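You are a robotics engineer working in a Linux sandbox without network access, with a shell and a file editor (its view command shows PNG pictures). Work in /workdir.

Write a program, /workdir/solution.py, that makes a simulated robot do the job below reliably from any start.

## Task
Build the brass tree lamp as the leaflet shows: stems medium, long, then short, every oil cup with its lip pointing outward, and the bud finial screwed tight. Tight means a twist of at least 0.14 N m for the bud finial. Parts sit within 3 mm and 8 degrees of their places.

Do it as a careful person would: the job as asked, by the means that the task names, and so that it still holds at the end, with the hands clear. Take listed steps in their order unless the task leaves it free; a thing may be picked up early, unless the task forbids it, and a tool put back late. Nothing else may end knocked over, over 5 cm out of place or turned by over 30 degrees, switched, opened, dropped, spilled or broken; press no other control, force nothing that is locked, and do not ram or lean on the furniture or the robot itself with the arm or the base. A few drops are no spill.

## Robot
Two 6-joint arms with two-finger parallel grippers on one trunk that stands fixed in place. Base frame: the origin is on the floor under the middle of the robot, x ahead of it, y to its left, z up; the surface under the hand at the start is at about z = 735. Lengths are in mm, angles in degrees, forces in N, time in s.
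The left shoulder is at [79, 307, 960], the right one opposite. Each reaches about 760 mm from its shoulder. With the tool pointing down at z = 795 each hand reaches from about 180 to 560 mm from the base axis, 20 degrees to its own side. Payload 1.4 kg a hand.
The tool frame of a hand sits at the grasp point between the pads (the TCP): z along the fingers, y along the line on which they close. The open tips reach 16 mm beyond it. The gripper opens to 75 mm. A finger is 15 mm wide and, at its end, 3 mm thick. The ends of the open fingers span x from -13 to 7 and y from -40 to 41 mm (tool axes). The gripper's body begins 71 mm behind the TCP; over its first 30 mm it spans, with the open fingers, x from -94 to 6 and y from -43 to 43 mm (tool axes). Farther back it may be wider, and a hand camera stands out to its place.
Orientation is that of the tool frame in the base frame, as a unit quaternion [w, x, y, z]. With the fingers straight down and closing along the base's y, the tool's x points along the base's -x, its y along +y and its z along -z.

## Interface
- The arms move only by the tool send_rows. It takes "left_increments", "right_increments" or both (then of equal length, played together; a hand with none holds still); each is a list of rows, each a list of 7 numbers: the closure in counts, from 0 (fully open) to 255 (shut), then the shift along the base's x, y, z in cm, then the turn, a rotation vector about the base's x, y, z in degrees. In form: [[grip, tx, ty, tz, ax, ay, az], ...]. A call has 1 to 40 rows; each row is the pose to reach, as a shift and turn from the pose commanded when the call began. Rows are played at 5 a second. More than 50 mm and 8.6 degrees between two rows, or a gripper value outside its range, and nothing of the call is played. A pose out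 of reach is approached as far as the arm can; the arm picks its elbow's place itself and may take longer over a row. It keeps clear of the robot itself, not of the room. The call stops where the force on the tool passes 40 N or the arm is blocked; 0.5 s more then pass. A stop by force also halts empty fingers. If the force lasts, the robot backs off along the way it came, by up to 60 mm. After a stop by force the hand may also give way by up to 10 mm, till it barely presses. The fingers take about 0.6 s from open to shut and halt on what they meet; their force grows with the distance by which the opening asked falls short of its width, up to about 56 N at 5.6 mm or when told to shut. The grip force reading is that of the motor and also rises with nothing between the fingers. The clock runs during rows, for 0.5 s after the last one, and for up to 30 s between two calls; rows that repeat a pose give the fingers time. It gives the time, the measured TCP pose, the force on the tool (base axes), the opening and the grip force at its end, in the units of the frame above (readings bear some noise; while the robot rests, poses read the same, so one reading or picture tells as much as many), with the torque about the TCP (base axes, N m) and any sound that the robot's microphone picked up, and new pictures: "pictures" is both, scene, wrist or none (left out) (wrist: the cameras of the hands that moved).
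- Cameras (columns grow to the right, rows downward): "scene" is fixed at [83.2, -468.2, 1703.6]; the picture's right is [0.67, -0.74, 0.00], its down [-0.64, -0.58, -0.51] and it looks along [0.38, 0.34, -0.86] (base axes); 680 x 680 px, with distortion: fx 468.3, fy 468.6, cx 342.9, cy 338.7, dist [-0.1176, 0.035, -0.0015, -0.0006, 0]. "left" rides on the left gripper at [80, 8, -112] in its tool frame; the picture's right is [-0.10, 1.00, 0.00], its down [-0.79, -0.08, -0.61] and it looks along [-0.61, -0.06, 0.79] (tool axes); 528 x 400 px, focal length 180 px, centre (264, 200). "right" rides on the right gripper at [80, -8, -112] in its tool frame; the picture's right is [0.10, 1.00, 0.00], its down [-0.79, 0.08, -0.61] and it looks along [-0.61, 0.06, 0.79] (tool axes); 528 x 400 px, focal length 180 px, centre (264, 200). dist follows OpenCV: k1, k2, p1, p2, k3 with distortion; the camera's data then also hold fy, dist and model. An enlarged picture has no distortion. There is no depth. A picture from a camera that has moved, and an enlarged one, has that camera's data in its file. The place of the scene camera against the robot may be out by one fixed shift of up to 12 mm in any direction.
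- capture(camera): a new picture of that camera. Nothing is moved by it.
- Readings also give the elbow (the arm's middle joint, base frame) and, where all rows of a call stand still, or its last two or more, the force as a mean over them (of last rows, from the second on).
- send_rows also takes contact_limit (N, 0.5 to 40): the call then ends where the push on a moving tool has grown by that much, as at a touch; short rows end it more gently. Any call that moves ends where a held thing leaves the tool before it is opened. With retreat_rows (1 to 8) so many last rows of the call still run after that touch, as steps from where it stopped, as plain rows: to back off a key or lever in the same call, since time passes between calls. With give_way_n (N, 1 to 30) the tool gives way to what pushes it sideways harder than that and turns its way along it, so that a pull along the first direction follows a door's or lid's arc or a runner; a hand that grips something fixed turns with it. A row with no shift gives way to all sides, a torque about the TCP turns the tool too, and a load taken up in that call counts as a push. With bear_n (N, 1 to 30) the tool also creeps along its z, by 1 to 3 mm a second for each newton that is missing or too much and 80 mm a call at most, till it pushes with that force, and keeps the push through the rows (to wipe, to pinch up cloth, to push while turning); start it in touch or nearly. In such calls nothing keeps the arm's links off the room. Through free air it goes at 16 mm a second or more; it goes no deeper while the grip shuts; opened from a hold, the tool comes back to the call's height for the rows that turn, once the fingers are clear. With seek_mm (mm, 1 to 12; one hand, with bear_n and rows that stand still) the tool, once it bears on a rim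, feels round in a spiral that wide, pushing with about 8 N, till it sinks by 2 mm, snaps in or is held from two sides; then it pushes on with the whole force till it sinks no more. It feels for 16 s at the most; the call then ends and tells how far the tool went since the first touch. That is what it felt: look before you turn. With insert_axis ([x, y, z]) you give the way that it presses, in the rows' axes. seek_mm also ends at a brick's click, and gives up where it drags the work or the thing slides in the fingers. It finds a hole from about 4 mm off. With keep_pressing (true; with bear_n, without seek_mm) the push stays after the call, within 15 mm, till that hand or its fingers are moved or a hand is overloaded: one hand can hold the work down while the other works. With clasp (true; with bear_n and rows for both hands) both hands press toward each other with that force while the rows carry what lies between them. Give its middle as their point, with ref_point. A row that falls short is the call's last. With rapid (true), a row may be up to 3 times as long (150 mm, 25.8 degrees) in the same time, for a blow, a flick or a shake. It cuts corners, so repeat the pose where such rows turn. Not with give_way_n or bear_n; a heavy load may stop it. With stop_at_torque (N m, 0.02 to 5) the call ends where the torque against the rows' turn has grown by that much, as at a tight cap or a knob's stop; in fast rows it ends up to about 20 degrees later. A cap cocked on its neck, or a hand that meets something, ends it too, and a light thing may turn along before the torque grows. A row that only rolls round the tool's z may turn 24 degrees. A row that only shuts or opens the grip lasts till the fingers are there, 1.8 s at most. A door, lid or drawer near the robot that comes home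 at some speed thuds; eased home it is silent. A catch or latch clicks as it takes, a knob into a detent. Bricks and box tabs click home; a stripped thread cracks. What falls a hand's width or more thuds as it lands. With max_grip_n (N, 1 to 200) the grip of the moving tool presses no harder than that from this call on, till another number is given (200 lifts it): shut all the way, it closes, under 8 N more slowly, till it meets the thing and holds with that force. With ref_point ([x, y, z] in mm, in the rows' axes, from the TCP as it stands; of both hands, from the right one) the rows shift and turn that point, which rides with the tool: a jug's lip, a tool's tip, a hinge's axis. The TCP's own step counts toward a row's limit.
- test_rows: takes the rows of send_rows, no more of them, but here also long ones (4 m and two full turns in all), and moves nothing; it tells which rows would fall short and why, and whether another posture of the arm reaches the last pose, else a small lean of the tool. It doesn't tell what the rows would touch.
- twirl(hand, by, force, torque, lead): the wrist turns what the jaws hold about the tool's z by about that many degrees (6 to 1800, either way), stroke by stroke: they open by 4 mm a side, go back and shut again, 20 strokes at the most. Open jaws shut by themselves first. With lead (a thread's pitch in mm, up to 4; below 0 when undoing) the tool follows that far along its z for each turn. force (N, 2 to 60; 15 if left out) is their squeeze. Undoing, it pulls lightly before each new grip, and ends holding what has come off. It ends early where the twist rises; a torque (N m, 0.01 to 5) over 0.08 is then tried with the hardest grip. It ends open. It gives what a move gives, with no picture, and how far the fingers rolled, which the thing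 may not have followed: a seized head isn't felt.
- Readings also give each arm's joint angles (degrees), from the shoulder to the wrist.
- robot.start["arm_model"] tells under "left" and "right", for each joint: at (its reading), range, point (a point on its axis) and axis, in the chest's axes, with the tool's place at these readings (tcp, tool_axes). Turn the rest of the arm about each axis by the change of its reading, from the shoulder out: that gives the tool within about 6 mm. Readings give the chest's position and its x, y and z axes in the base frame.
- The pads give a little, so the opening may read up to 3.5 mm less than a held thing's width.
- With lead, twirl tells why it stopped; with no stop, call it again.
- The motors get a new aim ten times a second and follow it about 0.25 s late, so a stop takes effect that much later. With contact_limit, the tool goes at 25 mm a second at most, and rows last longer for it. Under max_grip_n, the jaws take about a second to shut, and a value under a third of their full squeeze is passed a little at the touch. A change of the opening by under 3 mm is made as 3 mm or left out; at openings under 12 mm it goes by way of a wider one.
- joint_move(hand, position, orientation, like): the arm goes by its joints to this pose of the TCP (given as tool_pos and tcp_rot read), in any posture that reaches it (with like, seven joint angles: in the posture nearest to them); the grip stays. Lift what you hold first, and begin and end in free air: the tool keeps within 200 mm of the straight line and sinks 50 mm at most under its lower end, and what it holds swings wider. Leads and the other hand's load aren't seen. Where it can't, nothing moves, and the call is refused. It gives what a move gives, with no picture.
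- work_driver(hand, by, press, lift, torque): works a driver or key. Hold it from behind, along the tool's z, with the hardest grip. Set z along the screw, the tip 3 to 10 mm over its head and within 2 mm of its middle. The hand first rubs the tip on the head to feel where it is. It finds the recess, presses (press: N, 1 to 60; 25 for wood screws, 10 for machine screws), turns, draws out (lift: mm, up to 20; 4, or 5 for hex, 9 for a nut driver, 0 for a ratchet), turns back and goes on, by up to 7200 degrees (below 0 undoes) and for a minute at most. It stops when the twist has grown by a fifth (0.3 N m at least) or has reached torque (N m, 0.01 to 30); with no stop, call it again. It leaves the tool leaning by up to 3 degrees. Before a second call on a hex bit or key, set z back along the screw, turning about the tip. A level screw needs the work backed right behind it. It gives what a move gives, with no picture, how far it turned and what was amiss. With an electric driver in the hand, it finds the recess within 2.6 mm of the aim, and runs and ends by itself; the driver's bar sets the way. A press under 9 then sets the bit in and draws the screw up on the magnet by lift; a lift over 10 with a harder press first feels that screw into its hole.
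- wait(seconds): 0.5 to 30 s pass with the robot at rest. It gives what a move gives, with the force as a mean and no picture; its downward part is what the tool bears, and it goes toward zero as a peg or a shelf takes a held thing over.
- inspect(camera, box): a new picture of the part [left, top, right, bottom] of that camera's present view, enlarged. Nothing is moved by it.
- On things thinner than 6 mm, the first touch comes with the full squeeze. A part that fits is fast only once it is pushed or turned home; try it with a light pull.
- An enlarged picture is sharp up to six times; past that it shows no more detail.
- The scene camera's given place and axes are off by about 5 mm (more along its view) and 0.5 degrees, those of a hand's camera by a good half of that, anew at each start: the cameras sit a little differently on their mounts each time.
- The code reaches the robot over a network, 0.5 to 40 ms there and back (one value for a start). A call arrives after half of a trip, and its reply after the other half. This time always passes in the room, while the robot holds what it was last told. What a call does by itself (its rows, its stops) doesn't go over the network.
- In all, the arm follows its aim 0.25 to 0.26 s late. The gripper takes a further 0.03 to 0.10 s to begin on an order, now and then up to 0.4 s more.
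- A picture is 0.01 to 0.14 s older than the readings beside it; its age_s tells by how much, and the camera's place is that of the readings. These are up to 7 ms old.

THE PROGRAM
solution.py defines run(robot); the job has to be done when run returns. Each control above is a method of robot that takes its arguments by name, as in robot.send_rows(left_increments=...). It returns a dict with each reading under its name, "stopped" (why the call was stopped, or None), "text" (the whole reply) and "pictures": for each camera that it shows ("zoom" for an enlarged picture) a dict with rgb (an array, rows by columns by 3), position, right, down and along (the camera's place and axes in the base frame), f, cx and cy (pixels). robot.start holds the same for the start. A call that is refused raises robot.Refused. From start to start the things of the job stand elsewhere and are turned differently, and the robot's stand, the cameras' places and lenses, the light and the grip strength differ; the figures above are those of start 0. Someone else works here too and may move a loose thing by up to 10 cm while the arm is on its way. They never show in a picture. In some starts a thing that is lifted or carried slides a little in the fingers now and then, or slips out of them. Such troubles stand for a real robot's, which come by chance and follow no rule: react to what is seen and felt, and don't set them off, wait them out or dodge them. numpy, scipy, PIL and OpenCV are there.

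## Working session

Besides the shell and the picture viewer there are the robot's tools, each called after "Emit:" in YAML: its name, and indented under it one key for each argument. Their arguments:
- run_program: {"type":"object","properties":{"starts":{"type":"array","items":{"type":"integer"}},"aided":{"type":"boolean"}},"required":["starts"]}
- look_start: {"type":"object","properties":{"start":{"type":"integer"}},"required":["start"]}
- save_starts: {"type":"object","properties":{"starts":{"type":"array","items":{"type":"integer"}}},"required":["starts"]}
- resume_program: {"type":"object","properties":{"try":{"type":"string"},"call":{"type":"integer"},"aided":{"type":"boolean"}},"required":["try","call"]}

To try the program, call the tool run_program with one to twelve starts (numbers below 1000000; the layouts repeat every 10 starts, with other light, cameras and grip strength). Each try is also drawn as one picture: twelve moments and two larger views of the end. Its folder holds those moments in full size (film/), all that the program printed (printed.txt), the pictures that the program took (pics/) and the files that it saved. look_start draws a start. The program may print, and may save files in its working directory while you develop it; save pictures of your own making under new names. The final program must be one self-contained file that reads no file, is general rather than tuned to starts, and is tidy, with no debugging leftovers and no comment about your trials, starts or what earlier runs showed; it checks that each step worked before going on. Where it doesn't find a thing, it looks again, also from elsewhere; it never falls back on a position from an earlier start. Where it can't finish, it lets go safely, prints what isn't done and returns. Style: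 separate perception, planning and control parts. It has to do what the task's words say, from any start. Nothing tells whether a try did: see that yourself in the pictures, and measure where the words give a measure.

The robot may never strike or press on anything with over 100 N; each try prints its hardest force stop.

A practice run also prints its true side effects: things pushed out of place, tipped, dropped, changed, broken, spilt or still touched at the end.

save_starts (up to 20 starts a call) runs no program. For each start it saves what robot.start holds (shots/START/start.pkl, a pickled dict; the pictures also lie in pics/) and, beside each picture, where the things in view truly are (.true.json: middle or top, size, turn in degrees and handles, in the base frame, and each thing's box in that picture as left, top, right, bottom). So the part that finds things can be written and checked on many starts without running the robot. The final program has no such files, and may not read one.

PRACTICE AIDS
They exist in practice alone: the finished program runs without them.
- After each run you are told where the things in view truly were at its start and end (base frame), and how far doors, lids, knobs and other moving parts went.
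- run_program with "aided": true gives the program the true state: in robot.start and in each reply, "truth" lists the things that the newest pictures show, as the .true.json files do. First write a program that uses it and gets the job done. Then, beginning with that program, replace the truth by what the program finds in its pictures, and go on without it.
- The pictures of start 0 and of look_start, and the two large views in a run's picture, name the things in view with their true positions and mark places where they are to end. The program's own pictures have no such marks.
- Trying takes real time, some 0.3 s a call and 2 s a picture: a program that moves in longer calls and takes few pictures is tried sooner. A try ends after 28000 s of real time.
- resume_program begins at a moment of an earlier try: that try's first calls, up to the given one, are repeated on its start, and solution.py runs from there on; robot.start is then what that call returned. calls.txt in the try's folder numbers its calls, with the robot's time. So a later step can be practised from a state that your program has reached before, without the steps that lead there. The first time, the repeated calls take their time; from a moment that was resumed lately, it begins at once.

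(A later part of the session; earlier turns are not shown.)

```bash
cd /workdir; sed -n 1,260p dev/src/d_planning.py
```

```text
# ======================================================================================
# Planning: the work place, grasps, moves, views and paths
# ======================================================================================

CLEAR_ENOUGH = 14.0
LEAST_ROOM = -1.0
HOVER_Z = 850.0
STOP_COST = 7.0
CHANCE = np.random.default_rng(0)
GRIP_POINT = np.array([-3.0, 0.0, 7.5])
AROUND = np.arange(0.0, 360.0, 10.0)
LEANS = np.array([8, 16, 24, 32, 39, 45, 51, 54, 57, 60, 66, 74, 82.0])
PITCHES = np.concatenate([np.r_[-90, -LEANS[::-1], 0, LEANS] + half for half in (0, 180)])


class Obstacles:
    """What an arm has to stay clear of: convex solids, and clusters of points on smaller things."""

    def __init__(self, solids, clusters):
        self.solids, self.clusters = solids, clusters
        self.centres = (clusters.max(1) + clusters.min(1)) / 2
        self.radii = norm(clusters - self.centres[:, None]).max(1)

    def clearance(self, shells, enough=CLEAR_ENOUGH):
        """The least distance, up to enough, for each of many postures given as (poses, Shell) pairs."""
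        least = np.full(len(shells[0][0]), enough)
        for poses, shell in shells:
            live = np.flatnonzero(least > -5)
            middles, radius = apply(poses[live], shell.middle[None])[:, 0], shell.radius + enough
            for solid in self.solids:
                rows = live[solid.distance(middles) < radius]
                least[rows] = np.minimum(least[rows], solid.distance(apply(poses[rows], shell.points)).min(1))
            rows, columns = np.nonzero((cdist(middles, self.centres) < radius + self.radii) & (least[live, None] > -5))
            rows = live[rows]
            local = ((self.centres[columns] - poses[rows, :3, 3])[:, None] @ poses[rows, :3, :3])[:, 0]
            for solid in shell.solids:
                near = solid.distance(local) - self.radii[columns] < least[rows]
                frames = poses[rows[near]]
                points = (self.clusters[columns[near]] - frames[:, None, :3, 3]) @ frames[:, :3, :3]
                np.minimum.at(least, rows[near], solid.distance(points).min(1))
        return least

    def blocking(self, eyes, target):
        """How many clusters lie on the line of sight from each eye to the target."""
        rays, offsets = eyes - target, self.centres - target
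        along = rays / norm(rays)[:, None] @ offsets.T
        across = np.sqrt(np.maximum(norm(offsets) ** 2 - along ** 2, 0))
        return ((along > 35) & (along < norm(rays)[:, None]) & (across < self.radii + 8)).sum(1)


class Scene:
    """What is known of the work place."""

    def __init__(self):
        self.work_board = self.parts_board = self.foot = None
        self.loose, self.fitted = [], []
        self.strays, self.failed_grasps = [], []

    @property
    def boards(self):
        return [board for board in (self.work_board, self.parts_board) if board is not None]

    @property
    def lamp(self):
        return [self.foot] + self.fitted if self.foot else []

    @property
    def pegs(self):
        return apply(self.work_board.pose, np.c_[PEGS, np.zeros(len(PEGS))])

    @property
    def zone(self):
        """Where loose parts can be."""
        return Convex(apply(self.work_board.pose, box((-260, 235), (-380, 765), (-60, 100))))

    @property
    def leaflet(self):
        return Body([np.vstack([box([x], (-235, 235), [z]) for x, z in ((122, -12), (122, 40), (235, 290))])],
                    self.parts_board.pose)

    @property
    def ledges(self):
        """The boards as solids that hide what lies on the table behind them."""
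        return [Convex(apply(board.pose, np.vstack([board.pieces[0] - depth * UP for depth in (1.5, 20)])))
                for board in self.boards]

    def edge_distance(self, point):
        """How far the point lies outside the nearest board; negative over one."""
        return min((np.abs(apply(invert(board.pose), point[None])[0]) - board.pieces[0].max(0))[:2].max()
                   for board in self.boards)

    def support(self, point):
        return BOARD_Z if self.edge_distance(point) < 0 else TABLE_Z

    def settled(self, part):
        """A copy of the part that rests exactly on the table or a board, if it is that near to one."""
        gap = part.points[:, 2].min() - self.support(part.middle)
        return Body.of(part.kind, shift(0, 0, -gap * (abs(gap) < 6)) @ part.pose)

    def furniture(self, floor):
        """Solids for the table (filled up to the floor height), the robot's stand and all round the boards."""
        pieces = [box((-500, 1500), (-1500, 1500), (0, floor)), box((-500, 165), (-700, 700), (0, 900))]
        pieces += [box((-100, 140), (y - 55, y + 55), (0, 1010)) for y in (-300, 300)]
        pieces += [apply(board.pose, np.vstack([board.pieces[0], board.pieces[0] - 50 * UP])) for board in self.boards]
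        if self.foot is None:
            pieces.append(box((370, 1500), (-1500, 1500), (0, 1000)))
        else:
            behind = box((232, 900), (-1000, 1500), (-100, 300))
            leaflet = np.vstack([box((116, 300), (330, 770), [-15]), box((215, 300), (330, 770), [290])])
            beside = box((-260, 300), (750, 1200), (-100, 100))
            pieces += [apply(self.work_board.pose, piece) for piece in (behind, leaflet, beside)]
        return [Convex(piece) for piece in pieces]

    def obstacles(self, without=None, floor=TABLE_Z, others=()):
        clusters = [CUP.clusters[:0], *others, *map(clustered, self.strays)]
        clusters += [apply(body.pose, body.kind.clusters) for body in self.lamp + self.loose if body is not without]
        if self.work_board is not None:
            clusters += [clustered(np.vstack([ring(3.5, z, 4) for z in (4, 8, 12)])) + peg for peg in self.pegs]
        return Obstacles(self.furniture(floor), np.concatenate(clusters))

    def finished(self):
        """The scene as it would be with the whole lamp built, and the loose parts still where they are."""
        scene = copy.copy(self)
        scene.fitted = [Body.of(kind, self.seat(kind)) for kind in STACK]
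        scene.fitted += [Body.of(CUP, socket) for crown in scene.fitted for socket in sockets_of(crown)]
        return scene

    def on_rod(self, kind):
        return next((body for body in self.fitted if body.kind is kind), None)

    def near_rod(self, point):
        return self.foot is not None and norm((point - self.foot.pose[:3, 3])[:2]) < 30

    def round_rod(self, part):
        """Whether the rod goes through a part that is held."""
        return self.near_rod(part.middle) and part.pose[2, 3] < self.foot.pose[2, 3] + ROD_HEIGHT

    def cups_on(self, crown):
        """The cup in each of the crown's sockets, or None."""
        return [next((cup for cup in self.fitted if cup.kind is CUP and norm(cup.pose[:3, 3] - socket[:3, 3]) < 20), None)
                for socket in sockets_of(crown)]

    def move_lamp(self, way):
        for body in self.lamp:
            body.pose = shift(way) @ body.pose

    def move_crown(self, crown, rotation):
        """Gives the crown another attitude; its cups go with it."""
        change = make_pose(rotation, crown.pose[:3, 3]) @ invert(crown.pose)
        for body in filter(None, [*self.cups_on(crown), crown]):
            body.pose = change @ body.pose

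    def seat(self, kind):
        """Where a part of the stack belongs on the rod."""
        height = COLLAR_HEIGHT + sum(below.height for below in STACK[:STACK.index(kind)])
        return self.foot.pose @ shift(0, 0, height) @ turn("z", CROWN_YAW.get(kind, 0.0))


def sockets_of(crown):
    """The poses of a crown's cups, each with its lip outward."""
    count = crown.kind.folds if crown.kind.reach else 0
    return [crown.pose @ turn("z", 360.0 * k / count) @ shift(crown.kind.reach, 0, SOCKET_FLOOR) for k in range(count)]


def sits_well(part, pose):
    """Whether a part that is measured at the pose is in its place on the lamp."""
    error = twist_between(part.pose, pose)
    if part.kind is CUP:
        return norm(error[:2]) < 6 and abs(error[2]) < 4.5 and norm(error[3:5]) < 4 and abs(error[5]) < 3.5
    return norm(error[3:5]) < 7 and abs(error[5]) < 6


class Grasps:
    """All the grasps of one kind of part, as a table of tool poses in the part's frame.

    Rows go round the part's axis. Columns pitch the hand against that axis; the last two take the part by its ends.
    """

    def __init__(self, kind):
        self.kind = kind
        across = shift(0, 0, kind.grip_height) @ tool_attitude(0.0, PITCHES)
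        by_ends = shift(kind.middle) @ tool_attitude(0.0, 90.0) @ turn("z", [90.0, -90.0])
        self.poses = turn("z", AROUND)[:, None] @ np.concatenate([across, by_ends]) @ shift(-GRIP_POINT)
        self.widths = np.tile(np.r_[[kind.grip_width] * len(PITCHES), kind.height, kind.height], (len(AROUND), 1))
        self.openings = np.minimum(self.widths + 15, MAX_OPENING)
        extras = Obstacles([], kind.extra_clusters)
        room = np.min([extras.clearance(hand_shells(self.poses.reshape(-1, 4, 4), openings.ravel()))
                       for openings in (self.openings, self.widths)], 0)
        self.costs = crowding_cost(room).reshape(self.widths.shape) / 2
        self.costs[:, -2:] += 4 if 90 in kind.tilts else np.inf

    def merged(self, costs):
        """Each grasp's least cost among those that the part's symmetry makes equal to it."""
        if self.kind.reversible:
            across = np.roll(costs[:, :-2], len(PITCHES) // 2, 1)
            costs = np.minimum(costs, np.hstack([across, costs[:, :-3:-1]]))
        folds = self.kind.folds or len(AROUND)
        return np.tile(costs.reshape(folds, -1, costs.shape[1]).min(0), (folds, 1))


def hover_height(pose):
    """The height at which the hand waits over a part at this pose."""
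    return max(HOVER_Z, pose[2, 3] + 65)


def grip_z(tools):
    return apply(tools, GRIP_POINT[None])[..., 0, 2]


def raised(tools, height):
    """The tool poses lifted till their grip points are at that height at least."""
    return shift(0.0, 0.0, np.maximum(height - grip_z(tools), 0)) @ tools


def crowding_cost(clearance, least=LEAST_ROOM):
    room = np.maximum(clearance - least, 0)
    return np.where(room > 0, 60 / (room + 2) - 60 / (CLEAR_ENOUGH - least + 2), np.inf)


@functools.cache
def grasps_of(kind):
    return Grasps(kind)


def tool_costs(model, obstacles, tools, openings, heights, least_room=LEAST_ROOM):
    """How awkward each tool pose is, the way up through the heights (of the grip point) included."""
    heights = (0, *heights, min(heights) - 22, min(heights) - 44, min(heights) - 66)
    joints = np.array([model.joints_for(raised(tools, height)) for height in heights])
    leeway = model.leeway(joints).min(0)
    room = np.where(leeway > least_room + 3, CLEAR_ENOUGH, least_room)
    for level in joints:
        live = room > least_room
        room[live] = np.minimum(room[live], obstacles.clearance(model.shells(level[live], openings[live])))
    posture = np.nan_to_num((joints[0, :, 4] / 60) ** 2 + (joints[0, :, 5] / 120) ** 2)
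    return crowding_cost(room, least_room) + 12 / np.clip(leeway, 0.5, 15) + posture + 8 * np.abs(tools[:, 2, 1])


def grasp_costs(model, obstacles, kind, pose, heights=None, slant=np.eye(4)):
    """The table of costs for holding a part at that pose with each of its grasps.

    A cup is hard to measure from the side, so grasps that bring the camera low cost more for it.
    """
    grasps = grasps_of(kind)
    tools = pose @ grasps.poses @ slant
    live = np.isfinite(grasps.costs).any(0) & (np.abs(tools[..., 2, 1]) < 0.55) & (tools[..., 2, 2] < 0.1)
    costs = np.full(live.shape, np.inf)
    costs[live] = tool_costs(model, obstacles, tools[live], grasps.openings[live], heights or [hover_height(pose)])
    grazing = np.degrees(np.arcsin(-tools[..., 2, 0].clip(-1, 0))) - 33
    return costs + 0.3 * np.maximum(grazing, 0) * (kind is CUP)


def fitting_costs(model, obstacles, kind, pose, heights):
    """The same for fitting a part. Grasps from which the camera cannot look under it cost more."""
    camera_rise = (pose @ grasps_of(kind).poses)[..., 2, 0]
    blind = 8 * np.maximum(camera_rise, 0) if kind is CUP else 60 * np.maximum(camera_rise + 0.4, 0)
    return 2 * grasp_costs(model, obstacles, kind, pose, heights) + blind


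def picking_costs(model, obstacles, part):
    """The same for taking a part, with the table of grasps: where it is hard to get at, they may slant a little."""
```

```bash
cd /workdir; sed -n 261,510p dev/src/d_planning.py
```

```text
    grasps = grasps_of(part.kind)
    slants, tables = [np.eye(4)], [grasp_costs(model, obstacles, part.kind, part.pose) + grasps.costs]
    if tables[0].min() > 10 and norm(part.middle - model.shoulder[:3, 3]) < 720:
        for twist in box((-5, 0, 5), (-3, 0, 3), (-5, 0, 5)):
            slants.append(nudge(shift(GRIP_POINT), np.r_[twist, 0, 0, 0]) @ shift(-GRIP_POINT))
            costs = grasp_costs(model, obstacles, part.kind, part.pose, slant=slants[-1])
            tables.append(costs + grasps.costs + norm(twist) / 3)
    return np.min(tables, 0), grasps.poses @ np.array(slants)[np.argmin(tables, 0)]


class Move:
    """One arm takes the part with a grasp, and carries it to a stop on the way or, with none, to its goal.

    falls: the part is meant to tip over when it is let go at the stop.
    """

    def __init__(self, arm, part, grasp, index, cost, stop, falls=False):
        grasps = grasps_of(part.kind)
        self.arm, self.part, self.grasp, self.cost, self.stop, self.falls = arm, part, grasp, cost, stop, falls
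        self.width, self.opening = grasps.widths[index], grasps.openings[index]


def free_spots(scene, obstacles, kind, arms, margin):
    """Places, well apart, with level room for a part; those handy for all the arms come first."""
    table_end = scene.work_board.pose[1, 3] - TABLE_END
    spots = box(np.arange(280, 560, 12.0), np.arange(table_end + kind.radius + 60, 300, 12.0), [BOARD_Z])
    room = (cdist(spots[:, :2], obstacles.centres[:, :2]) - obstacles.radii / 2).min(1) - kind.radius
    reach = cdist(spots[:, :2], [arm.model.shoulder[:2, 3] for arm in arms])
    awkward = (((reach - 390) / 90) ** 2).max(1) - np.minimum(room, 90) / 25
    chosen = []
    for index in np.argsort(awkward):
        spot, edge = spots[index], scene.edge_distance(spots[index])
        level = edge < -margin or edge > kind.radius + 8
        if room[index] > 15 and level and all(norm(spot - other) > 70 for other in chosen):
            chosen.append(spot)
            yield np.r_[spot[:2], scene.support(spot)]


def resting_at(kind, attitudes, spot):
    """The poses in which a part, turned like the attitudes, rests with its middle over the spot."""
    centred = shift(-apply(attitudes, kind.middle[None])[..., 0, :]) @ attitudes
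    return shift(spot - UP * apply(centred, kind.corners)[..., 2:].min(-2)) @ centred


def nearest_equal(kind, pose, actual):
    """Of the poses that the part's symmetry makes equal to this one, the nearest to the actual pose."""
    equals = kind.equals(pose)
    return equals[np.argmin(norm(twist_between(actual, equals)))]


def upright_stops(scene, obstacles, part, arms):
    """Stops at which the part stands, as (pose, {arm: table of costs})."""
    kind, merged = part.kind, grasps_of(part.kind).merged
    spots = list(itertools.islice(free_spots(scene, obstacles, kind, arms, 20), 12))
    for spot in spots[:2] + [spot for spot in spots[2:] if spot[2] == BOARD_Z][:2]:
        tables = {arm: grasp_costs(arm.model, obstacles, kind, shift(spot)) for arm in arms}
        for row in range(len(AROUND) // kind.folds if kind.folds else 1):
            yield shift(spot) @ turn("z", AROUND[row]), {arm: merged(np.roll(tables[arm], -row, 0)) for arm in arms}


def lying_stops(scene, obstacles, part, arms):
    """Stops at which the part lies as it does now, but in a better place and direction."""
    kind, merged = part.kind, grasps_of(part.kind).merged
    for spot in itertools.islice(free_spots(scene, obstacles, kind, arms, 40), 1):
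        outward = bearing(spot - arms[-1].model.shoulder[:3, 3]) - bearing(part.pose[:3, 2])
        for angle in np.arange(0, 180 if kind.reversible else 360, 45):
            pose = resting_at(kind, turn("z", outward + angle) @ part.pose, spot)
            yield pose, {arm: merged(grasp_costs(arm.model, obstacles, kind, pose)) for arm in arms}


def plan_tipping(scene, cup, picks, holds):
    """The cheapest move that lays an upturned cup on its side, from where it falls onto its foot or its flank."""
    obstacles, moves = scene.obstacles(cup), []
    tools = tool_attitude(AROUND[::2, None], np.arange(-50, 60, 6.0)).reshape(-1, 4, 4)
    for arm, costs in picks.items():
        spots = list(itertools.islice(free_spots(scene, obstacles, CUP, [arm], 50), 2))
        bests = [(row, column) for column in range(costs.shape[1]) for row in np.argsort(costs[:, column])[:3]]
        for index, spot, fall in itertools.product(bests, spots, (2, 12)):
            grasp = holds[arm][index]
            attitudes = tools @ invert(grasp)
            attitudes = attitudes[(tilt_of(attitudes) < 104) & (attitudes[:, 2, 0] > -0.3)]
            if np.isfinite(costs[index]) and len(attitudes):
                poses = resting_at(CUP, attitudes, spot + fall * UP)
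                openings = np.full(len(poses), CUP.grip_width + 16)
                total = tool_costs(arm.model, obstacles, poses @ grasp, openings, [HOVER_Z]) + tilt_of(poses) / 4
                total += costs[index] + fall / 2
                moves.append(Move(arm, cup, grasp, index, total.min(), poses[np.argmin(total)], falls=True))
    return min((move for move in moves if np.isfinite(move.cost)), key=lambda move: move.cost, default=None)


def plan_move(scene, part, goal_costs, builder, helper, early=False):
    """The first move of the cheapest chain of moves to a goal at which the builder's grasps cost so much.

    early: the part is to wait at a stop that stays within reach when the lamp is built.
    """
    kind, grasps = part.kind, grasps_of(part.kind)
    arms = [builder] if part.middle[1] < scene.parts_board.pose[1, 3] - 330 else [builder, helper]
    picks, holds = {}, {}
    for arm in arms:
        picks[arm], holds[arm] = picking_costs(arm.model, scene.obstacles(part), part)
        tools = part.pose @ holds[arm]
        for failed in scene.failed_grasps:
            alike = (norm(tools[..., :3, :3] - failed[:3, :3]).sum(-1) < 0.9) & (norm((tools - failed)[..., :3, 3]) < 30)
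            picks[arm] += 5 * alike
    if kind is CUP and tilt_of(part.pose) > 120:
        return plan_tipping(scene, part, picks, holds)
    never = np.full(goal_costs.shape, np.inf)
    to_goal = {builder: grasps.merged(goal_costs), helper: never}
    by_stops = {arm: never for arm in arms}
    next_stop = {arm: np.zeros(goal_costs.shape, int) for arm in arms}
    stops, least = [], min(pick.min() for pick in picks.values()) + goal_costs.min()

    def cheapest():
        moves = []
        for arm in arms:
            for ahead in [by_stops[arm]] + ([] if early else [to_goal[arm]]):
                costs = picks[arm] + ahead
                index = np.unravel_index(np.argmin(costs), costs.shape)
                if np.isfinite(costs[index]):
                    stop = stops[next_stop[arm][index]][0] if ahead is by_stops[arm] else None
                    moves.append(Move(arm, part, holds[arm][index], index, costs[index], stop))
        return min(moves, key=lambda move: move.cost, default=None)

    for more_stops in (upright_stops, lying_stops)[:2 if tilt_of(part.pose) > 30 else 1]:
        move = cheapest()
        if move is not None and move.cost <= least + STOP_COST * (2 if stops else 1):
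            break
        stops += more_stops(scene, (scene.finished() if early else scene).obstacles(part), part, arms)
        for _, (number, (pose, tables)) in itertools.product(range(2), enumerate(stops)):
            rest = min((tables[arm] + grasps.costs + np.minimum(to_goal[arm], by_stops[arm])).min() for arm in arms)
            for arm in arms:
                costs = tables[arm] + rest + STOP_COST * (1 if tilt_of(pose) < 1 else 1.5)
                next_stop[arm][costs < by_stops[arm]] = number
                by_stops[arm] = np.minimum(by_stops[arm], costs)
    return cheapest()


def best_placing(model, obstacles, poses, in_hand, opening, heights=(HOVER_Z,)):
    """Of several poses for a held part, the one that the arm reaches best; None if it reaches none."""
    tools = poses @ invert(in_hand)
    costs = tool_costs(model, obstacles, tools, np.full(len(tools), opening), heights, least_room=-2.5)
    return poses[np.argmin(costs)] if np.isfinite(costs.min()) else None


def turning_range(model, obstacles, tool, point, opening):
    """The least and the greatest angle by which the hand can swing about the upright line through the point."""
    angles = np.arange(-180, 181, 3.0)
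    joints = model.joints_for(turn_about(point, angles) @ tool)
    free = model.leeway(joints) > 3
    free[free] = obstacles.clearance(model.shells(joints[free], opening)) > 1
    barred = np.r_[-183, angles[~free], 183]
    return min(barred[barred <= 0].max() + 3, 0), max(barred[barred >= 0].min() - 3, 0)


def plan_screwing(model, obstacles, finial, opening):
    """The tool pose on the standing finial from which the hand can swing the farthest, both ways together."""
    point = finial.pose[:3, 3] + FINIAL.grip_height * UP
    pitches = np.array([12, 16, 20, 24, 28, 34, 42.0])
    tools = shift(point) @ tool_attitude(bearing(point - model.shoulder[:3, 3]), pitches) @ shift(-GRIP_POINT)
    return max(tools, key=lambda tool: np.ptp(turning_range(model, obstacles, tool, point, opening)))


def plan_view(model, obstacles, joints, target, azimuth, pitch, distance, roll=None):
    """Joints that show the target in the camera's free field, seen as nearly as may be from that way and distance."""
    grid = np.array(list(itertools.product((0, 15, -15, 30, -30, 50, -50, 75, -75), (0, 10, -10, 20, -20, 35),
                                           (1, 0.8, 1.25, 1.6), (0, 30, -30, 60, -60, 90, -90), (10, 22))))
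    side, rise, stretch, spin, aim = grid.T
    rays = tool_attitude(azimuth + side, pitch + rise)
    tools = (shift(target) @ rays @ shift(0.0, 0.0, -distance * stretch) @ turn("z", spin + (roll or 0))
             @ turn("y", aim) @ shift(-model.mount[:3, 3]))
    options = model.joints_for(tools)
    costs = ((side / 25) ** 2 + (rise / 14) ** 2 + (np.log(stretch) / 0.3) ** 2
             + (spin / (80 if roll is None else 25)) ** 2 + np.nan_to_num(np.abs(options - joints).max(1)) / 100)
    ranked = [i for i in np.argsort(costs) if model.leeway(options[i]) > 4]
    for batch in np.array_split(ranked, len(ranked) // 100 + 1):
        if len(batch):
            room = obstacles.clearance(model.shells(options[batch], MAX_OPENING))
            total = costs[batch] + obstacles.blocking(model.camera(options[batch])[:, :3, 3], target) / 2
            if room.max() >= CLEAR_ENOUGH:
                return options[batch[np.argmin(np.where(room >= CLEAR_ENOUGH, total, np.inf))]]
    return None


def straight_path(model, start, end, step=5.0):
    """Joints along the straight way between two tool poses."""
    twist = twist_between(start, end)
    shares = np.linspace(0, 1, int(max(norm(twist[3:]), 4 * norm(twist[:3])) / step) + 2)
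    return model.joints_for(np.array([nudge(start, twist * share) for share in shares]))


def clear_way(model, obstacles, tool, opening):
    """The shift by which an open hand best gets clear of what is between its fingers; zero if it reaches none."""
    back, level = -tool[:3, 2], -heading(bearing(tool[:3, 1]) - 90)
    ways = [60 * back, 60 * UP + 30 * back, 45 * UP, 45 * UP + 45 * level, 20 * UP + 60 * level]
    paths = [straight_path(model, tool, shift(way) @ tool) for way in ways]
    options = [(round(obstacles.clearance(model.shells(path, opening)).clip(-3, 6).mean(), 1), way)
               for way, path in zip(ways, paths) if model.leeway(path[1:]).min() > 1]
    return max(options, key=lambda option: option[0], default=(0, np.zeros(3)))[1]


def via_postures(model, end):
    """Postures through which the arm may come to, or leave, the end of a path."""
    tool = model.tool(end)
    backed = [model.joints_for(shift(way) @ tool)
              for way in (50 * UP, 110 * UP, 200 * UP, -60 * tool[:3, 2], -130 * tool[:3, 2])]
    folded = [np.r_[end[0], lean, elbow, wrist, end[4:] * share]
              for lean, elbow, wrist in ((-10, 85, 55), (-15, 110, 70), (-25, 80, 45)) for share in (1, 0)]
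    aside = [posture + [swing, 0, 0, 0, 0, 0] for posture in (end, backed[0], backed[3], backed[4]) for swing in (-14, 14)]
    return backed + folded + aside


def plan_travel(model, obstacles, start, goal, shells, room, scatter=0):
    """A path of joints that keeps that much room, less near its ends; None if there is no way.

    shells(joints) tells the solids of the arm and of what it holds.
    scatter: how many postures are drawn by chance round each end, besides the usual ones.
    """
    nodes = [node for end in (start, goal) for node in via_postures(model, end)]
    nodes += [end + CHANCE.normal(size=6) * spread for end in (start, goal) for spread in np.linspace(4, 25, scatter)]
    nodes = np.array([node for node in nodes if model.leeway(node) > 2])
    nodes = [start, goal, *nodes[obstacles.clearance(shells(nodes), room) > min(room, 30) / 3]]
    ends = model.tool(np.array([start, goal]))[:, :3, 3]
    room_at_ends = obstacles.clearance(shells(np.array([start, goal])), room)

    def is_free(a, b):
        joints = np.linspace(a, b, int(np.abs(a - b).max() / 2) + 2)
        wanted = (room_at_ends + cdist(model.tool(joints)[:, :3, 3], ends) * room / 250).min(1)
        return (obstacles.clearance(shells(joints), room) > np.minimum(wanted, room) - 2).all()

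    queue, done = [(0.0, 0.0, [0])], set()
    while queue:
        _, length, route = heapq.heappop(queue)
        last = route[-1]
        if last in done or (last != 0 and not is_free(nodes[route[-2]], nodes[last])):
            continue
        if last == 1:
            return np.array([nodes[i] for i in route])
        done.add(last)
        for i in set(range(len(nodes))) - done:
            longer = length + np.abs(nodes[i] - nodes[last]).max() + 5
            heapq.heappush(queue, (longer + np.abs(nodes[i] - goal).max(), longer, route + [i]))
    return None
```

```bash
cd /workdir; cat dev/src/e_control.py dev/src/f_job.py
```

```text
# ======================================================================================
# Control: one arm with its gripper and camera
# ======================================================================================

ROWS_PER_SECOND = 5
WRIST_STIFFNESS = 0.14  # N m for each degree by which the hand trails its aim


class Setback(Exception):
    """A step did not work out; the job looks again and goes on from what it finds."""


def camera_pose(shot):
    axes = np.array([shot["right"], shot["down"], shot["along"]]).T
    return make_pose(Rotation.from_matrix(axes).as_matrix(), shot["position"])


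class Arm:
    """Plays paths of joints as rows, works the gripper and takes pictures."""

    def __init__(self, robot, side):
        self.robot, self.side, self.reply = robot, side, robot.start
        self.commanded = self.read_pose
        self.read_mount = invert(self.commanded) @ camera_pose(robot.start["pictures"][side])
        shoulder = np.r_[robot.start["arm_model"][side]["point"][0][:2], robot.start["chest position"][2]]
        self.model = ArmModel(shoulder, self.read_mount)
        self.closure, self.squeeze = 0.0, 200.0
        self.held = self.in_hand = self.taken_from = None

    def reading(self, name):
        return np.asarray(self.reply[f"{self.side}_{name}"], float)

    @property
    def read_pose(self):
        return make_pose(Rotation.from_quat(np.roll(self.reading("tcp_rot"), -1)).as_matrix(), self.reading("tool_pos"))

    @property
    def joints(self):
        return self.model.read_joints(self.read_pose)

    @property
    def aim(self):
        return self.model.read_joints(self.commanded)

    @property
    def tool(self):
        return self.model.tool(self.joints)

    @property
    def opening(self):
        return float(self.reading("gripper_width"))

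    @property
    def load(self):
        """The held part, where it is thought to be."""
        return Body.of(self.held, self.tool @ self.in_hand)

    def shells(self, joints):
        shells = self.model.shells(joints, self.opening)
        return shells + [(shells[0][0] @ self.in_hand, self.held.shell)] if self.held else shells

    @property
    def lag(self):
        """The twist from the aim to the tool. The joints are soft, so it tells of loads and touches."""
        return twist_between(self.commanded, self.read_pose)

    @property
    def twist(self):
        """The torque against a clockwise turn: the mean of what the motors and the soft wrist tell, as each is rough."""
        return (self.reading("moment")[2] + WRIST_STIFFNESS * self.lag[2]) / 2

    def play(self, rows_of_joints, **options):
        """Sends one row for each posture; gives why the robot stopped early, or None."""
        poses = self.model.read_pose(np.asarray(rows_of_joints))
        for first in range(0, len(poses), 40):
            batch = poses[first:first + 40]
            twists = twist_between(self.commanded, batch)
            rows = np.c_[np.full(len(twists), self.closure), twists[:, 3:] / 10, twists[:, :3]]
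            try:
                self.reply = self.robot.send_rows(**{f"{self.side}_increments": rows.tolist()}, pictures="none",
                                                  max_grip_n=self.squeeze, **options)
            except self.robot.Refused as refusal:
                raise Setback(f"the robot refused a move: {refusal}") from refusal
            stopped = self.reply["stopped"] or ("out of reach" if "out of reach" in self.reply["text"] else None)
            self.commanded = self.read_pose if stopped else batch[-1]
            if self.held and (self.opening < 10 or "left the tool" in (stopped or "")):
                kind, self.held = self.held, None
                raise Setback(f"the {kind.name} slipped out of the fingers")
            if stopped:
                return stopped
        return None

    def trust_reading(self):
        """With an empty hand in free air, a lag means that the robot aims elsewhere than was reckoned."""
        if not self.held and (norm(self.lag[3:]) > 2.8 or norm(self.lag[:3]) > 0.9):
            self.commanded = nudge(self.commanded, 0.8 * self.lag)

    def follow(self, path, speed=170.0, **options):
        """Moves along a path of joints at that speed (mm/s), easing in and out."""
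        dense = np.vstack([np.linspace(a, b, int(np.abs(a - b).max()) + 2) for a, b in zip(path, path[1:])])
        poses = self.model.read_pose(dense)
        steps = twist_between(poses[:-1], poses[1:])
        turns = np.maximum(norm(steps[:, :3]), np.abs(np.diff(dense, axis=0)).max(1) * 0.8)
        effort = np.r_[0, np.cumsum(np.maximum(norm(steps[:, 3:]) * ROWS_PER_SECOND / speed, turns / 7.8) + 1e-9)]
        count = int(effort[-1]) + 2
        pace = np.minimum(np.minimum(np.arange(count) + 0.5, np.arange(count)[::-1] + 0.5), 1.0)
        marks = np.cumsum(pace) / pace.sum() * effort[-1]
        return self.play(np.stack([np.interp(marks, effort, column) for column in dense.T], 1), **options)

    def _move_through(self, path, speed, **options):
        if self.model.leeway(path).min() < min(self.model.leeway(path[0]), 0) - 0.5:
            raise Setback("a pose is out of reach")
        return self.follow(path, speed, **options)

    def aim_at(self, tool, speed, **options):
        """Moves the aim of the tool to a pose in a straight line."""
        return self._move_through(straight_path(self.model, self.model.tool(self.aim), tool), speed, **options)

    def slide(self, tool, speed=90.0, **options):
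        """Moves the tool to a pose in a straight line; the arm's droop under a load is made up for."""
        droop = twist_between(self.model.tool(self.aim), self.tool) if self.held else np.zeros(6)
        return self.aim_at(nudge(tool, -droop), speed, **options)

    def shift_aim(self, twist, speed):
        return self.aim_at(nudge(self.model.tool(self.aim), twist), speed)

    def push(self, way, speed):
        """Moves the aim along a way; gives how far the tool came along it."""
        start = self.tool
        self.shift_aim(np.r_[0, 0, 0, way], speed)
        return (self.tool - start)[:3, 3] @ way / norm(way)

    def swing(self, point, angle, sink=0.0, **options):
        """Turns the aim about the upright line through the point, and lowers it on the way."""
        shares = np.linspace(0, 1, int(abs(angle) / 3) + 2)
        tools = shift(0.0, 0.0, -sink * shares) @ turn_about(point, angle * shares) @ self.model.tool(self.aim)
        return self._move_through(self.model.joints_for(tools), 90.0, **options)

    def relax(self):
        """Hands the load over to what it rests on, so that the hand will not spring up when it opens."""
        self.aim_at(self.tool, 25.0)
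        if norm(self.lag[3:]) > 2:
            self.aim_at(self.tool, 25.0)

    def set_opening(self, opening):
        """The fingers go to this opening during the next move."""
        self.closure = float(np.clip(255 * (1 - opening / MAX_OPENING), 0, 255))

    def open(self, opening):
        self.set_opening(opening)
        self.held = None
        self.play([self.aim] * 2)

    def shut(self, squeeze):
        self.closure, self.squeeze = 255.0, squeeze
        self.play([self.aim] * 3)

    def shoot(self, window=None):
        """A picture of the whole view or of a window in it, as (rgb, focal length, centre, joints)."""
        if window is None:
            shot = self.robot.capture(camera=self.side)["pictures"][self.side]
        else:
            shot = self.robot.inspect(camera=self.side, box=[int(edge) for edge in window])["pictures"]["zoom"]
        joints = self.model.read_joints(camera_pose(shot) @ invert(self.read_mount))
        return np.asarray(shot["rgb"]), shot["f"], (shot["cx"] - 0.5, shot["cy"] - 0.5), joints


# ======================================================================================
# The job: looking, handling and building
# ======================================================================================

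VIEW_SIZE, VIEW_FOCAL = np.array([528, 400]), 180.0
CARRY_SQUEEZE = 25.0
SCREW_SQUEEZE = 45.0
SCREW_OPENING = 44.0
SEATING_TORQUE = 0.15
AIMED_TWIST, LEAST_TWIST = 0.30, 0.22
MOST_STROKES = 40
MOST_TRIES = 12
TRAVEL_FLOOR = 800.0
ROOMY_WAYS = [(45.0, 0), (30.0, 0)]
TIGHT_WAYS = [(30.0, 40), (20.0, 40), (12.0, 60)]
PARTS_BOARD_LOOKS = [(-30, -90, -15), (-30, 70, 20), (-120, 0, 0)]
WORK_BOARD_LOOKS = [(-70, 60, -10), (-50, -130, 20), (70, -150, -15), (100, -20, -25), (90, 110, 20)]
HOVER_GAP = 10.0
BOARDS_APART = 560.0
POSTURE_SPREAD = (0.6, 0.6, 0.6, 4, 4, 4)
IN_HAND_SPREAD = (3, 3, 3, 1.5, 1.5, 1.5)


class Workshop:
    """Both arms and the scene: moves the arms through free air and keeps the scene up to date."""

    def __init__(self, robot):
        self.arms = self.builder, self.helper = Arm(robot, "right"), Arm(robot, "left")
        self.scene = Scene()
        self.last_seen = np.array([480.0, 0.0, BOARD_Z])
        self.false_alarms = []

    def other(self, arm):
        return self.helper if arm is self.builder else self.builder

    @property
    def loads(self):
        return [arm.load for arm in self.arms if arm.held]

    def brass(self, *but):
        """All the brass that is known, but for these bodies."""
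        return [body for body in self.scene.lamp + self.scene.loose if body not in but]

    def missing(self):
        """The kinds of the parts whose places are not known."""
        kinds = list(KIT)
        for body in self.scene.fitted + self.scene.loose + self.loads:
            kinds.remove(body.kind)
        return kinds

    def lose(self, part):
        """Notes that a loose part has to be looked for again."""
        self.scene.loose.remove(part)
        self.last_seen = part.middle

    def other_clusters(self, arm):
        other = self.other(arm)
        return [clustered(np.vstack([apply(pose, shell.points) for pose, shell in other.shells(other.joints)]), 60.0)]

    def follow_free_way(self, arm, goal, attempts):
        """Takes the arm to a posture, by the first of the attempts (room, scatter) that finds a way; tells if one did."""
        for room, scatter in attempts:
            obstacles = self.scene.obstacles(floor=TRAVEL_FLOOR - room / 2, others=self.other_clusters(arm))
            path = plan_travel(arm.model, obstacles, arm.aim, goal, arm.shells, room, scatter)
            if path is not None:
                stopped = arm.follow(path)
                if stopped:
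                    raise Setback(f"the {arm.side} arm stopped on its way: {stopped}")
                arm.trust_reading()
                return True
        return False

    def reaches(self, arm, goal, beside_other=False):
        """The same, with the other arm making way if it has to, unless the arm is to work beside it."""
        if arm.model.leeway(goal) < 0:
            return False
        room = Obstacles([], self.other_clusters(arm)[0]).clearance(arm.shells(goal[None]), 60.0)[0]
        if room < 60 and not beside_other:
            self.park(self.other(arm))
        if self.follow_free_way(arm, goal, ROOMY_WAYS):
            return True
        if not beside_other:
            self.park(self.other(arm))
        return self.follow_free_way(arm, goal, TIGHT_WAYS)

    def travel(self, arm, tool):
        if not self.reaches(arm, arm.model.joints_for(tool)):
            raise Setback(f"no free way for the {arm.side} arm")

    def park(self, arm):
        goal = np.array([15.0 if arm is self.helper else -25.0, -15, 95, 65, 0, 0])
        if np.abs(arm.aim - goal).max() > 3:
            self.follow_free_way(arm, goal, ROOMY_WAYS + TIGHT_WAYS)

    def withdraw(self, arm):
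        """Backs the open hand off what it has let go."""
        arm.slide(shift(clear_way(arm.model, self.scene.obstacles(), arm.tool, arm.opening)) @ arm.tool)

    def view(self, arm, target, azimuth, pitch, distance, roll=None, beside_other=False):
        """Brings the arm's camera to bear on the target; tells whether it could."""
        others = self.other_clusters(arm) if beside_other else []
        toward = (arm.model.shoulder - self.other(arm).model.shoulder)[:3, 3] / 20
        obstacles = self.scene.obstacles(floor=TRAVEL_FLOOR + 15, others=others + [other + toward for other in others])
        goal = plan_view(arm.model, obstacles, arm.aim, target, azimuth, pitch, distance, roll)
        return goal is not None and self.reaches(arm, goal, beside_other)

    def picture(self, arm, points=None, spread=FIXED):
        """A picture that frames the points, or of the whole view."""
        window = None
        if points is not None:
            local = apply(invert(arm.model.camera(arm.joints)), points)
            pixels = (VIEW_SIZE / 2 + VIEW_FOCAL * local[:, :2] / np.maximum(local[:, 2:], 20)).clip(0, VIEW_SIZE)
            size = np.round(VIEW_SIZE * np.clip(((np.ptp(pixels, axis=0) + 24) / VIEW_SIZE).max(), 0.25, 0.6))
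            corner = np.round((pixels.max(0) + pixels.min(0) - size) / 2).clip(0, VIEW_SIZE - size)
            window = np.r_[corner, corner + size]
        rgb, focal, centre, joints = arm.shoot(window)
        other = self.other(arm)
        hand = [item for item in hand_shells(arm.model.tool(joints), arm.opening) if item[1] is not CAMERA]
        picture = Picture(rgb, focal, centre, Body([], arm.model.camera(joints), spread),
                          hand, other.model.shells(other.joints, other.opening), self.scene.ledges)
        picture.joints = joints
        return picture

    def find_mount(self, arm):
        """Measures where the camera sits against the fingers."""
        best = 0.0
        for y, azimuth in ((-40, 0), (-100, -30), (40, 30)):
            tool = shift(300, arm.model.shoulder[1, 3] + y, 900) @ tool_attitude(azimuth, -12.0)
            self.travel(arm, tool)
            rgb, focal, centre, _ = arm.shoot((172, 140, 356, 280))
            picture = Picture(rgb, focal, centre, Body([], arm.read_mount, (0.2, 0.2, 0.2, 3, 3, 3)))
            match = find_mount(picture, arm.opening)
            if match > best:
                best, arm.model.mount = match, picture.eye.pose
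            if best > 0.8:
                break

    def learn_posture(self, arm, board=None):
        """Measures where the arm's camera truly is, against the boards and the foot, and refines its model.

        board: one that is to be searched for first, because the model may still be far out. Gives the picture.
        """
        picture = self.picture(arm, spread=(2.5, 2.5, 2.5, 15, 15, 15) if board else POSTURE_SPREAD)
        if board:
            found = find_board(picture, 2 * board.pieces[0].max(0)[:2], board.pose[1, 3])
            if found is None:
                return picture
            picture.eye.pose = board.pose @ invert(found) @ picture.eye.pose
        scene = self.scene
        marks = scene.boards + [Body.of(FOOT, foot.pose, (0, 0, 0, 1.5, 1.5, 0)) for foot in scene.lamp[:1]]
        fit([picture], marks, (10, 8, 6, 4, 3, 2, 2) if board else (4, 3, 2, 2), scene.fitted + scene.loose + self.loads)
        if max(mark.match for mark in marks) > 0.55:
            arm.model.learn(picture.joints, picture.eye.pose, picture.eye.covariance)
        if scene.foot and arm is self.builder and min(marks[0].match, marks[-1].match) > 0.6:
            scene.move_lamp((marks[-1].pose - scene.foot.pose)[:3, 3] / 2)
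        return picture

    def mind_strays(self, picture):
        """Notes brass that no known part accounts for, so that the arms keep off it till it is examined."""
        scene = self.scene
        unseen = picture.mask([scene.leaflet]) | picture.screened()
        unseen |= cv2.dilate(picture.mask(self.brass() + self.loads), np.ones((15, 15), np.uint8))
        for blob in brass_blobs(picture, unseen, [], scene.zone):
            log('STRAY', blob.spot, 'area %.0f cut %.1f scale %.2f' % (blob.area, blob.cut, blob.scale))  #dbg
            noted = [stray.mean(0) for stray in scene.strays] + self.false_alarms
            steep = angle_between(picture.eye.pose[:3, 3] - blob.spot, UP) < 62
            if steep and blob.area > 600 and blob.scale > 0.55 and all(norm((blob.spot - spot)[:2]) > 35 for spot in noted):
                points = np.vstack([picture.on_plane(blob.pixels, BOARD_Z + height) for height in (5, 15, 25)])
                scene.strays.append(thinned(points, 6.0))
                show('stray', picture, self.brass())  #dbg

    def examine_strays(self):
        while self.scene.strays:
            spot = self.scene.strays[-1].mean(0)
            if not self.examine(spot, 150):
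                self.false_alarms.append(spot)
            self.scene.strays.pop()

    def measure_board(self, size, near_y, aim_y, eye_spread):
        """Finds a board for the first time, against the one that is known already, if any."""
        for azimuth, pitch in ((0, 25), (20, 25), (-20, 25), (0, 40)):
            if self.view(self.builder, np.array([480.0, aim_y, BOARD_Z]), azimuth, pitch, 430, 0):
                picture = self.picture(self.builder, spread=eye_spread)
                found = find_board(picture, size, near_y)
                if found is not None:
                    boards = [board_body(size, found, (0, 0, 4, 20, 20, 0))] + self.scene.boards
                    fit([picture], boards, (12, 10, 8, 6, 4, 3, 2, 2), self.scene.lamp)
                    if min(board.match for board in boards) > 0.5:
                        return board_body(size, boards[0].pose)
        raise Setback("a board is not to be seen")

    def calibrate(self, arm, board):
        """Looks at the board from several sides, to learn how far the arm's readings are out."""
        for azimuth, pitch, distance, roll in ((0, 25, 430, 0), (-30, 35, 420, 45), (-25, 50, 380, -30),
                                               (0, 55, 400, 0), (30, 50, 380, 30), (35, 30, 420, -45)):
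            if self.view(arm, board.pose[:3, 3], azimuth, pitch, distance, roll):
                self.learn_posture(arm, board)
        if len(arm.model.sightings) < 4:
            raise Setback(f"the {arm.side} camera does not see its board well")

    def find_foot(self):
        """Finds the lamp foot on the work board, or finds it again."""
        scene, arm = self.scene, self.builder
        start = scene.foot.pose if scene.foot else scene.work_board.pose @ shift(0, 50, 0)
        for azimuth in (0, -30, 30):
            if self.view(arm, start[:3, 3], azimuth, 40, 400):
                picture = self.picture(arm)
                foot = Body.of(FOOT, start, (0, 0, 0, 20, 20, 0))
                foot.pose = shift(board_shift(picture, foot, 110)) @ foot.pose
                clutter = [Body.of(part.kind, foot.pose @ invert(start) @ part.pose) for part in scene.fitted]
                fit([picture], [foot], (6, 4, 3), clutter)
                fit([self.picture(arm, foot.points)], [foot], (8, 5, 3, 3), clutter)
                if foot.match > 0.55:
                    scene.foot = scene.foot or Body.of(FOOT, foot.pose)
                    scene.move_lamp((foot.pose - scene.foot.pose)[:3, 3])
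                    return
        raise Setback("the lamp foot is not to be seen")

    def get_bearings(self):
        scene, builder, helper = self.scene, self.builder, self.helper
        scene.work_board = scene.parts_board = scene.foot = None
        self.find_mount(builder)
        self.find_mount(helper)
        y = builder.model.shoulder[1, 3]
        scene.work_board = self.measure_board(WORK_BOARD, y, y, (2, 2, 0.5, 5, 5, 12))
        self.calibrate(builder, scene.work_board)
        self.find_foot()
        self.park(helper)
        y = scene.work_board.pose[1, 3]
        scene.parts_board = self.measure_board(PARTS_BOARD, y + BOARDS_APART, y + BOARDS_APART / 2, POSTURE_SPREAD)
        self.calibrate(helper, scene.parts_board)

    def identify(self, *picture_sets):
        """Looks for the parts that are missing, in sets of pictures that show different places."""
        scene, wanted, findings = self.scene, self.missing(), []
        if not wanted:
            return []
        for pictures in picture_sets:
            known = self.brass() + self.loads + [bodies[0] for bodies in findings]
            findings += find_parts(pictures, wanted, known, [scene.leaflet], scene.support, scene.zone)
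        found = assign_kinds(findings, wanted)
        scene.loose += found
        [show('find', p, found, scene.lamp) for ps in picture_sets for p in ps]  #dbg
        [log('  found', b.kind.name, b.middle, 'tilt %.0f yaw %.0f match %.2f' % (tilt_of(b.pose), bearing(b.pose[:3, 0]), b.match)) for b in found]  #dbg
        return found

    def arm_for(self, point):
        return self.helper if point[1] > self.scene.parts_board.pose[1, 3] - 230 else self.builder

    def glance(self, point, azimuth, pitch, distance, radius):
        """A picture, if one can be had, of what lies within the radius round a point."""
        arm = self.arm_for(point)
        if not self.view(arm, point, bearing(point - arm.model.shoulder[:3, 3]) + azimuth, pitch, distance):
            return []
        self.learn_posture(arm)
        return [self.picture(arm, ring(radius, 0, 12) + point)]

    def survey(self):
        """Looks over both boards and round them, and takes stock afresh."""
        scene, picture_sets = self.scene, []
        for board, looks in ((scene.parts_board, PARTS_BOARD_LOOKS), (scene.work_board, WORK_BOARD_LOOKS)):
            picture_sets.append([picture for x, y, azimuth in looks
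                                 for picture in self.glance((board.pose @ shift(x, y, 0))[:3, 3], azimuth, 22, 340, 150)])
        scene.loose = []
        self.identify(*picture_sets)

    def examine(self, point, radius):
        """Looks afresh, from two sides, at what lies round a point; gives the parts that it newly finds."""
        pictures = [picture for azimuth in (-35, 35) for picture in self.glance(point, azimuth, 28, 170 + radius, radius)]
        self.forget_absent(pictures)
        return self.identify(pictures)

    def confirm(self, part):
        """Looks closely at a part that was found from afar."""
        self.scene.loose.remove(part)
        self.examine(part.middle, part.kind.radius + 20)
        if part.kind in self.missing() and all(norm(part.middle - other.middle) > 22 for other in self.scene.loose):
            self.scene.loose.append(part)

    def forget_absent(self, pictures):
        """Drops the loose parts that the pictures show not to be in their places."""
        for part in list(self.scene.loose):
            others = self.brass(part) + self.loads
            views = [picture for picture in pictures if picture.clear_view(part, others) > 0.7]
            if views and max(measured(view, part, 8, resting_spread(part.pose), others).match for view in views) < 0.45:
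                self.scene.loose.remove(part)

    def search(self, kind):
        """Looks where a part was last seen, then farther and farther off, till none of that kind is missing."""
        near = np.r_[self.last_seen[:2], BOARD_Z]
        spots = apply(self.scene.work_board.pose, box((-130, 90), np.arange(-260, 700, 170), [0]))
        for spot in [near] + sorted(spots, key=lambda spot: norm(spot - near)):
            if kind in self.missing():
                for part in self.examine(spot, 150):
                    if part in self.scene.loose:
                        self.confirm(part)
```

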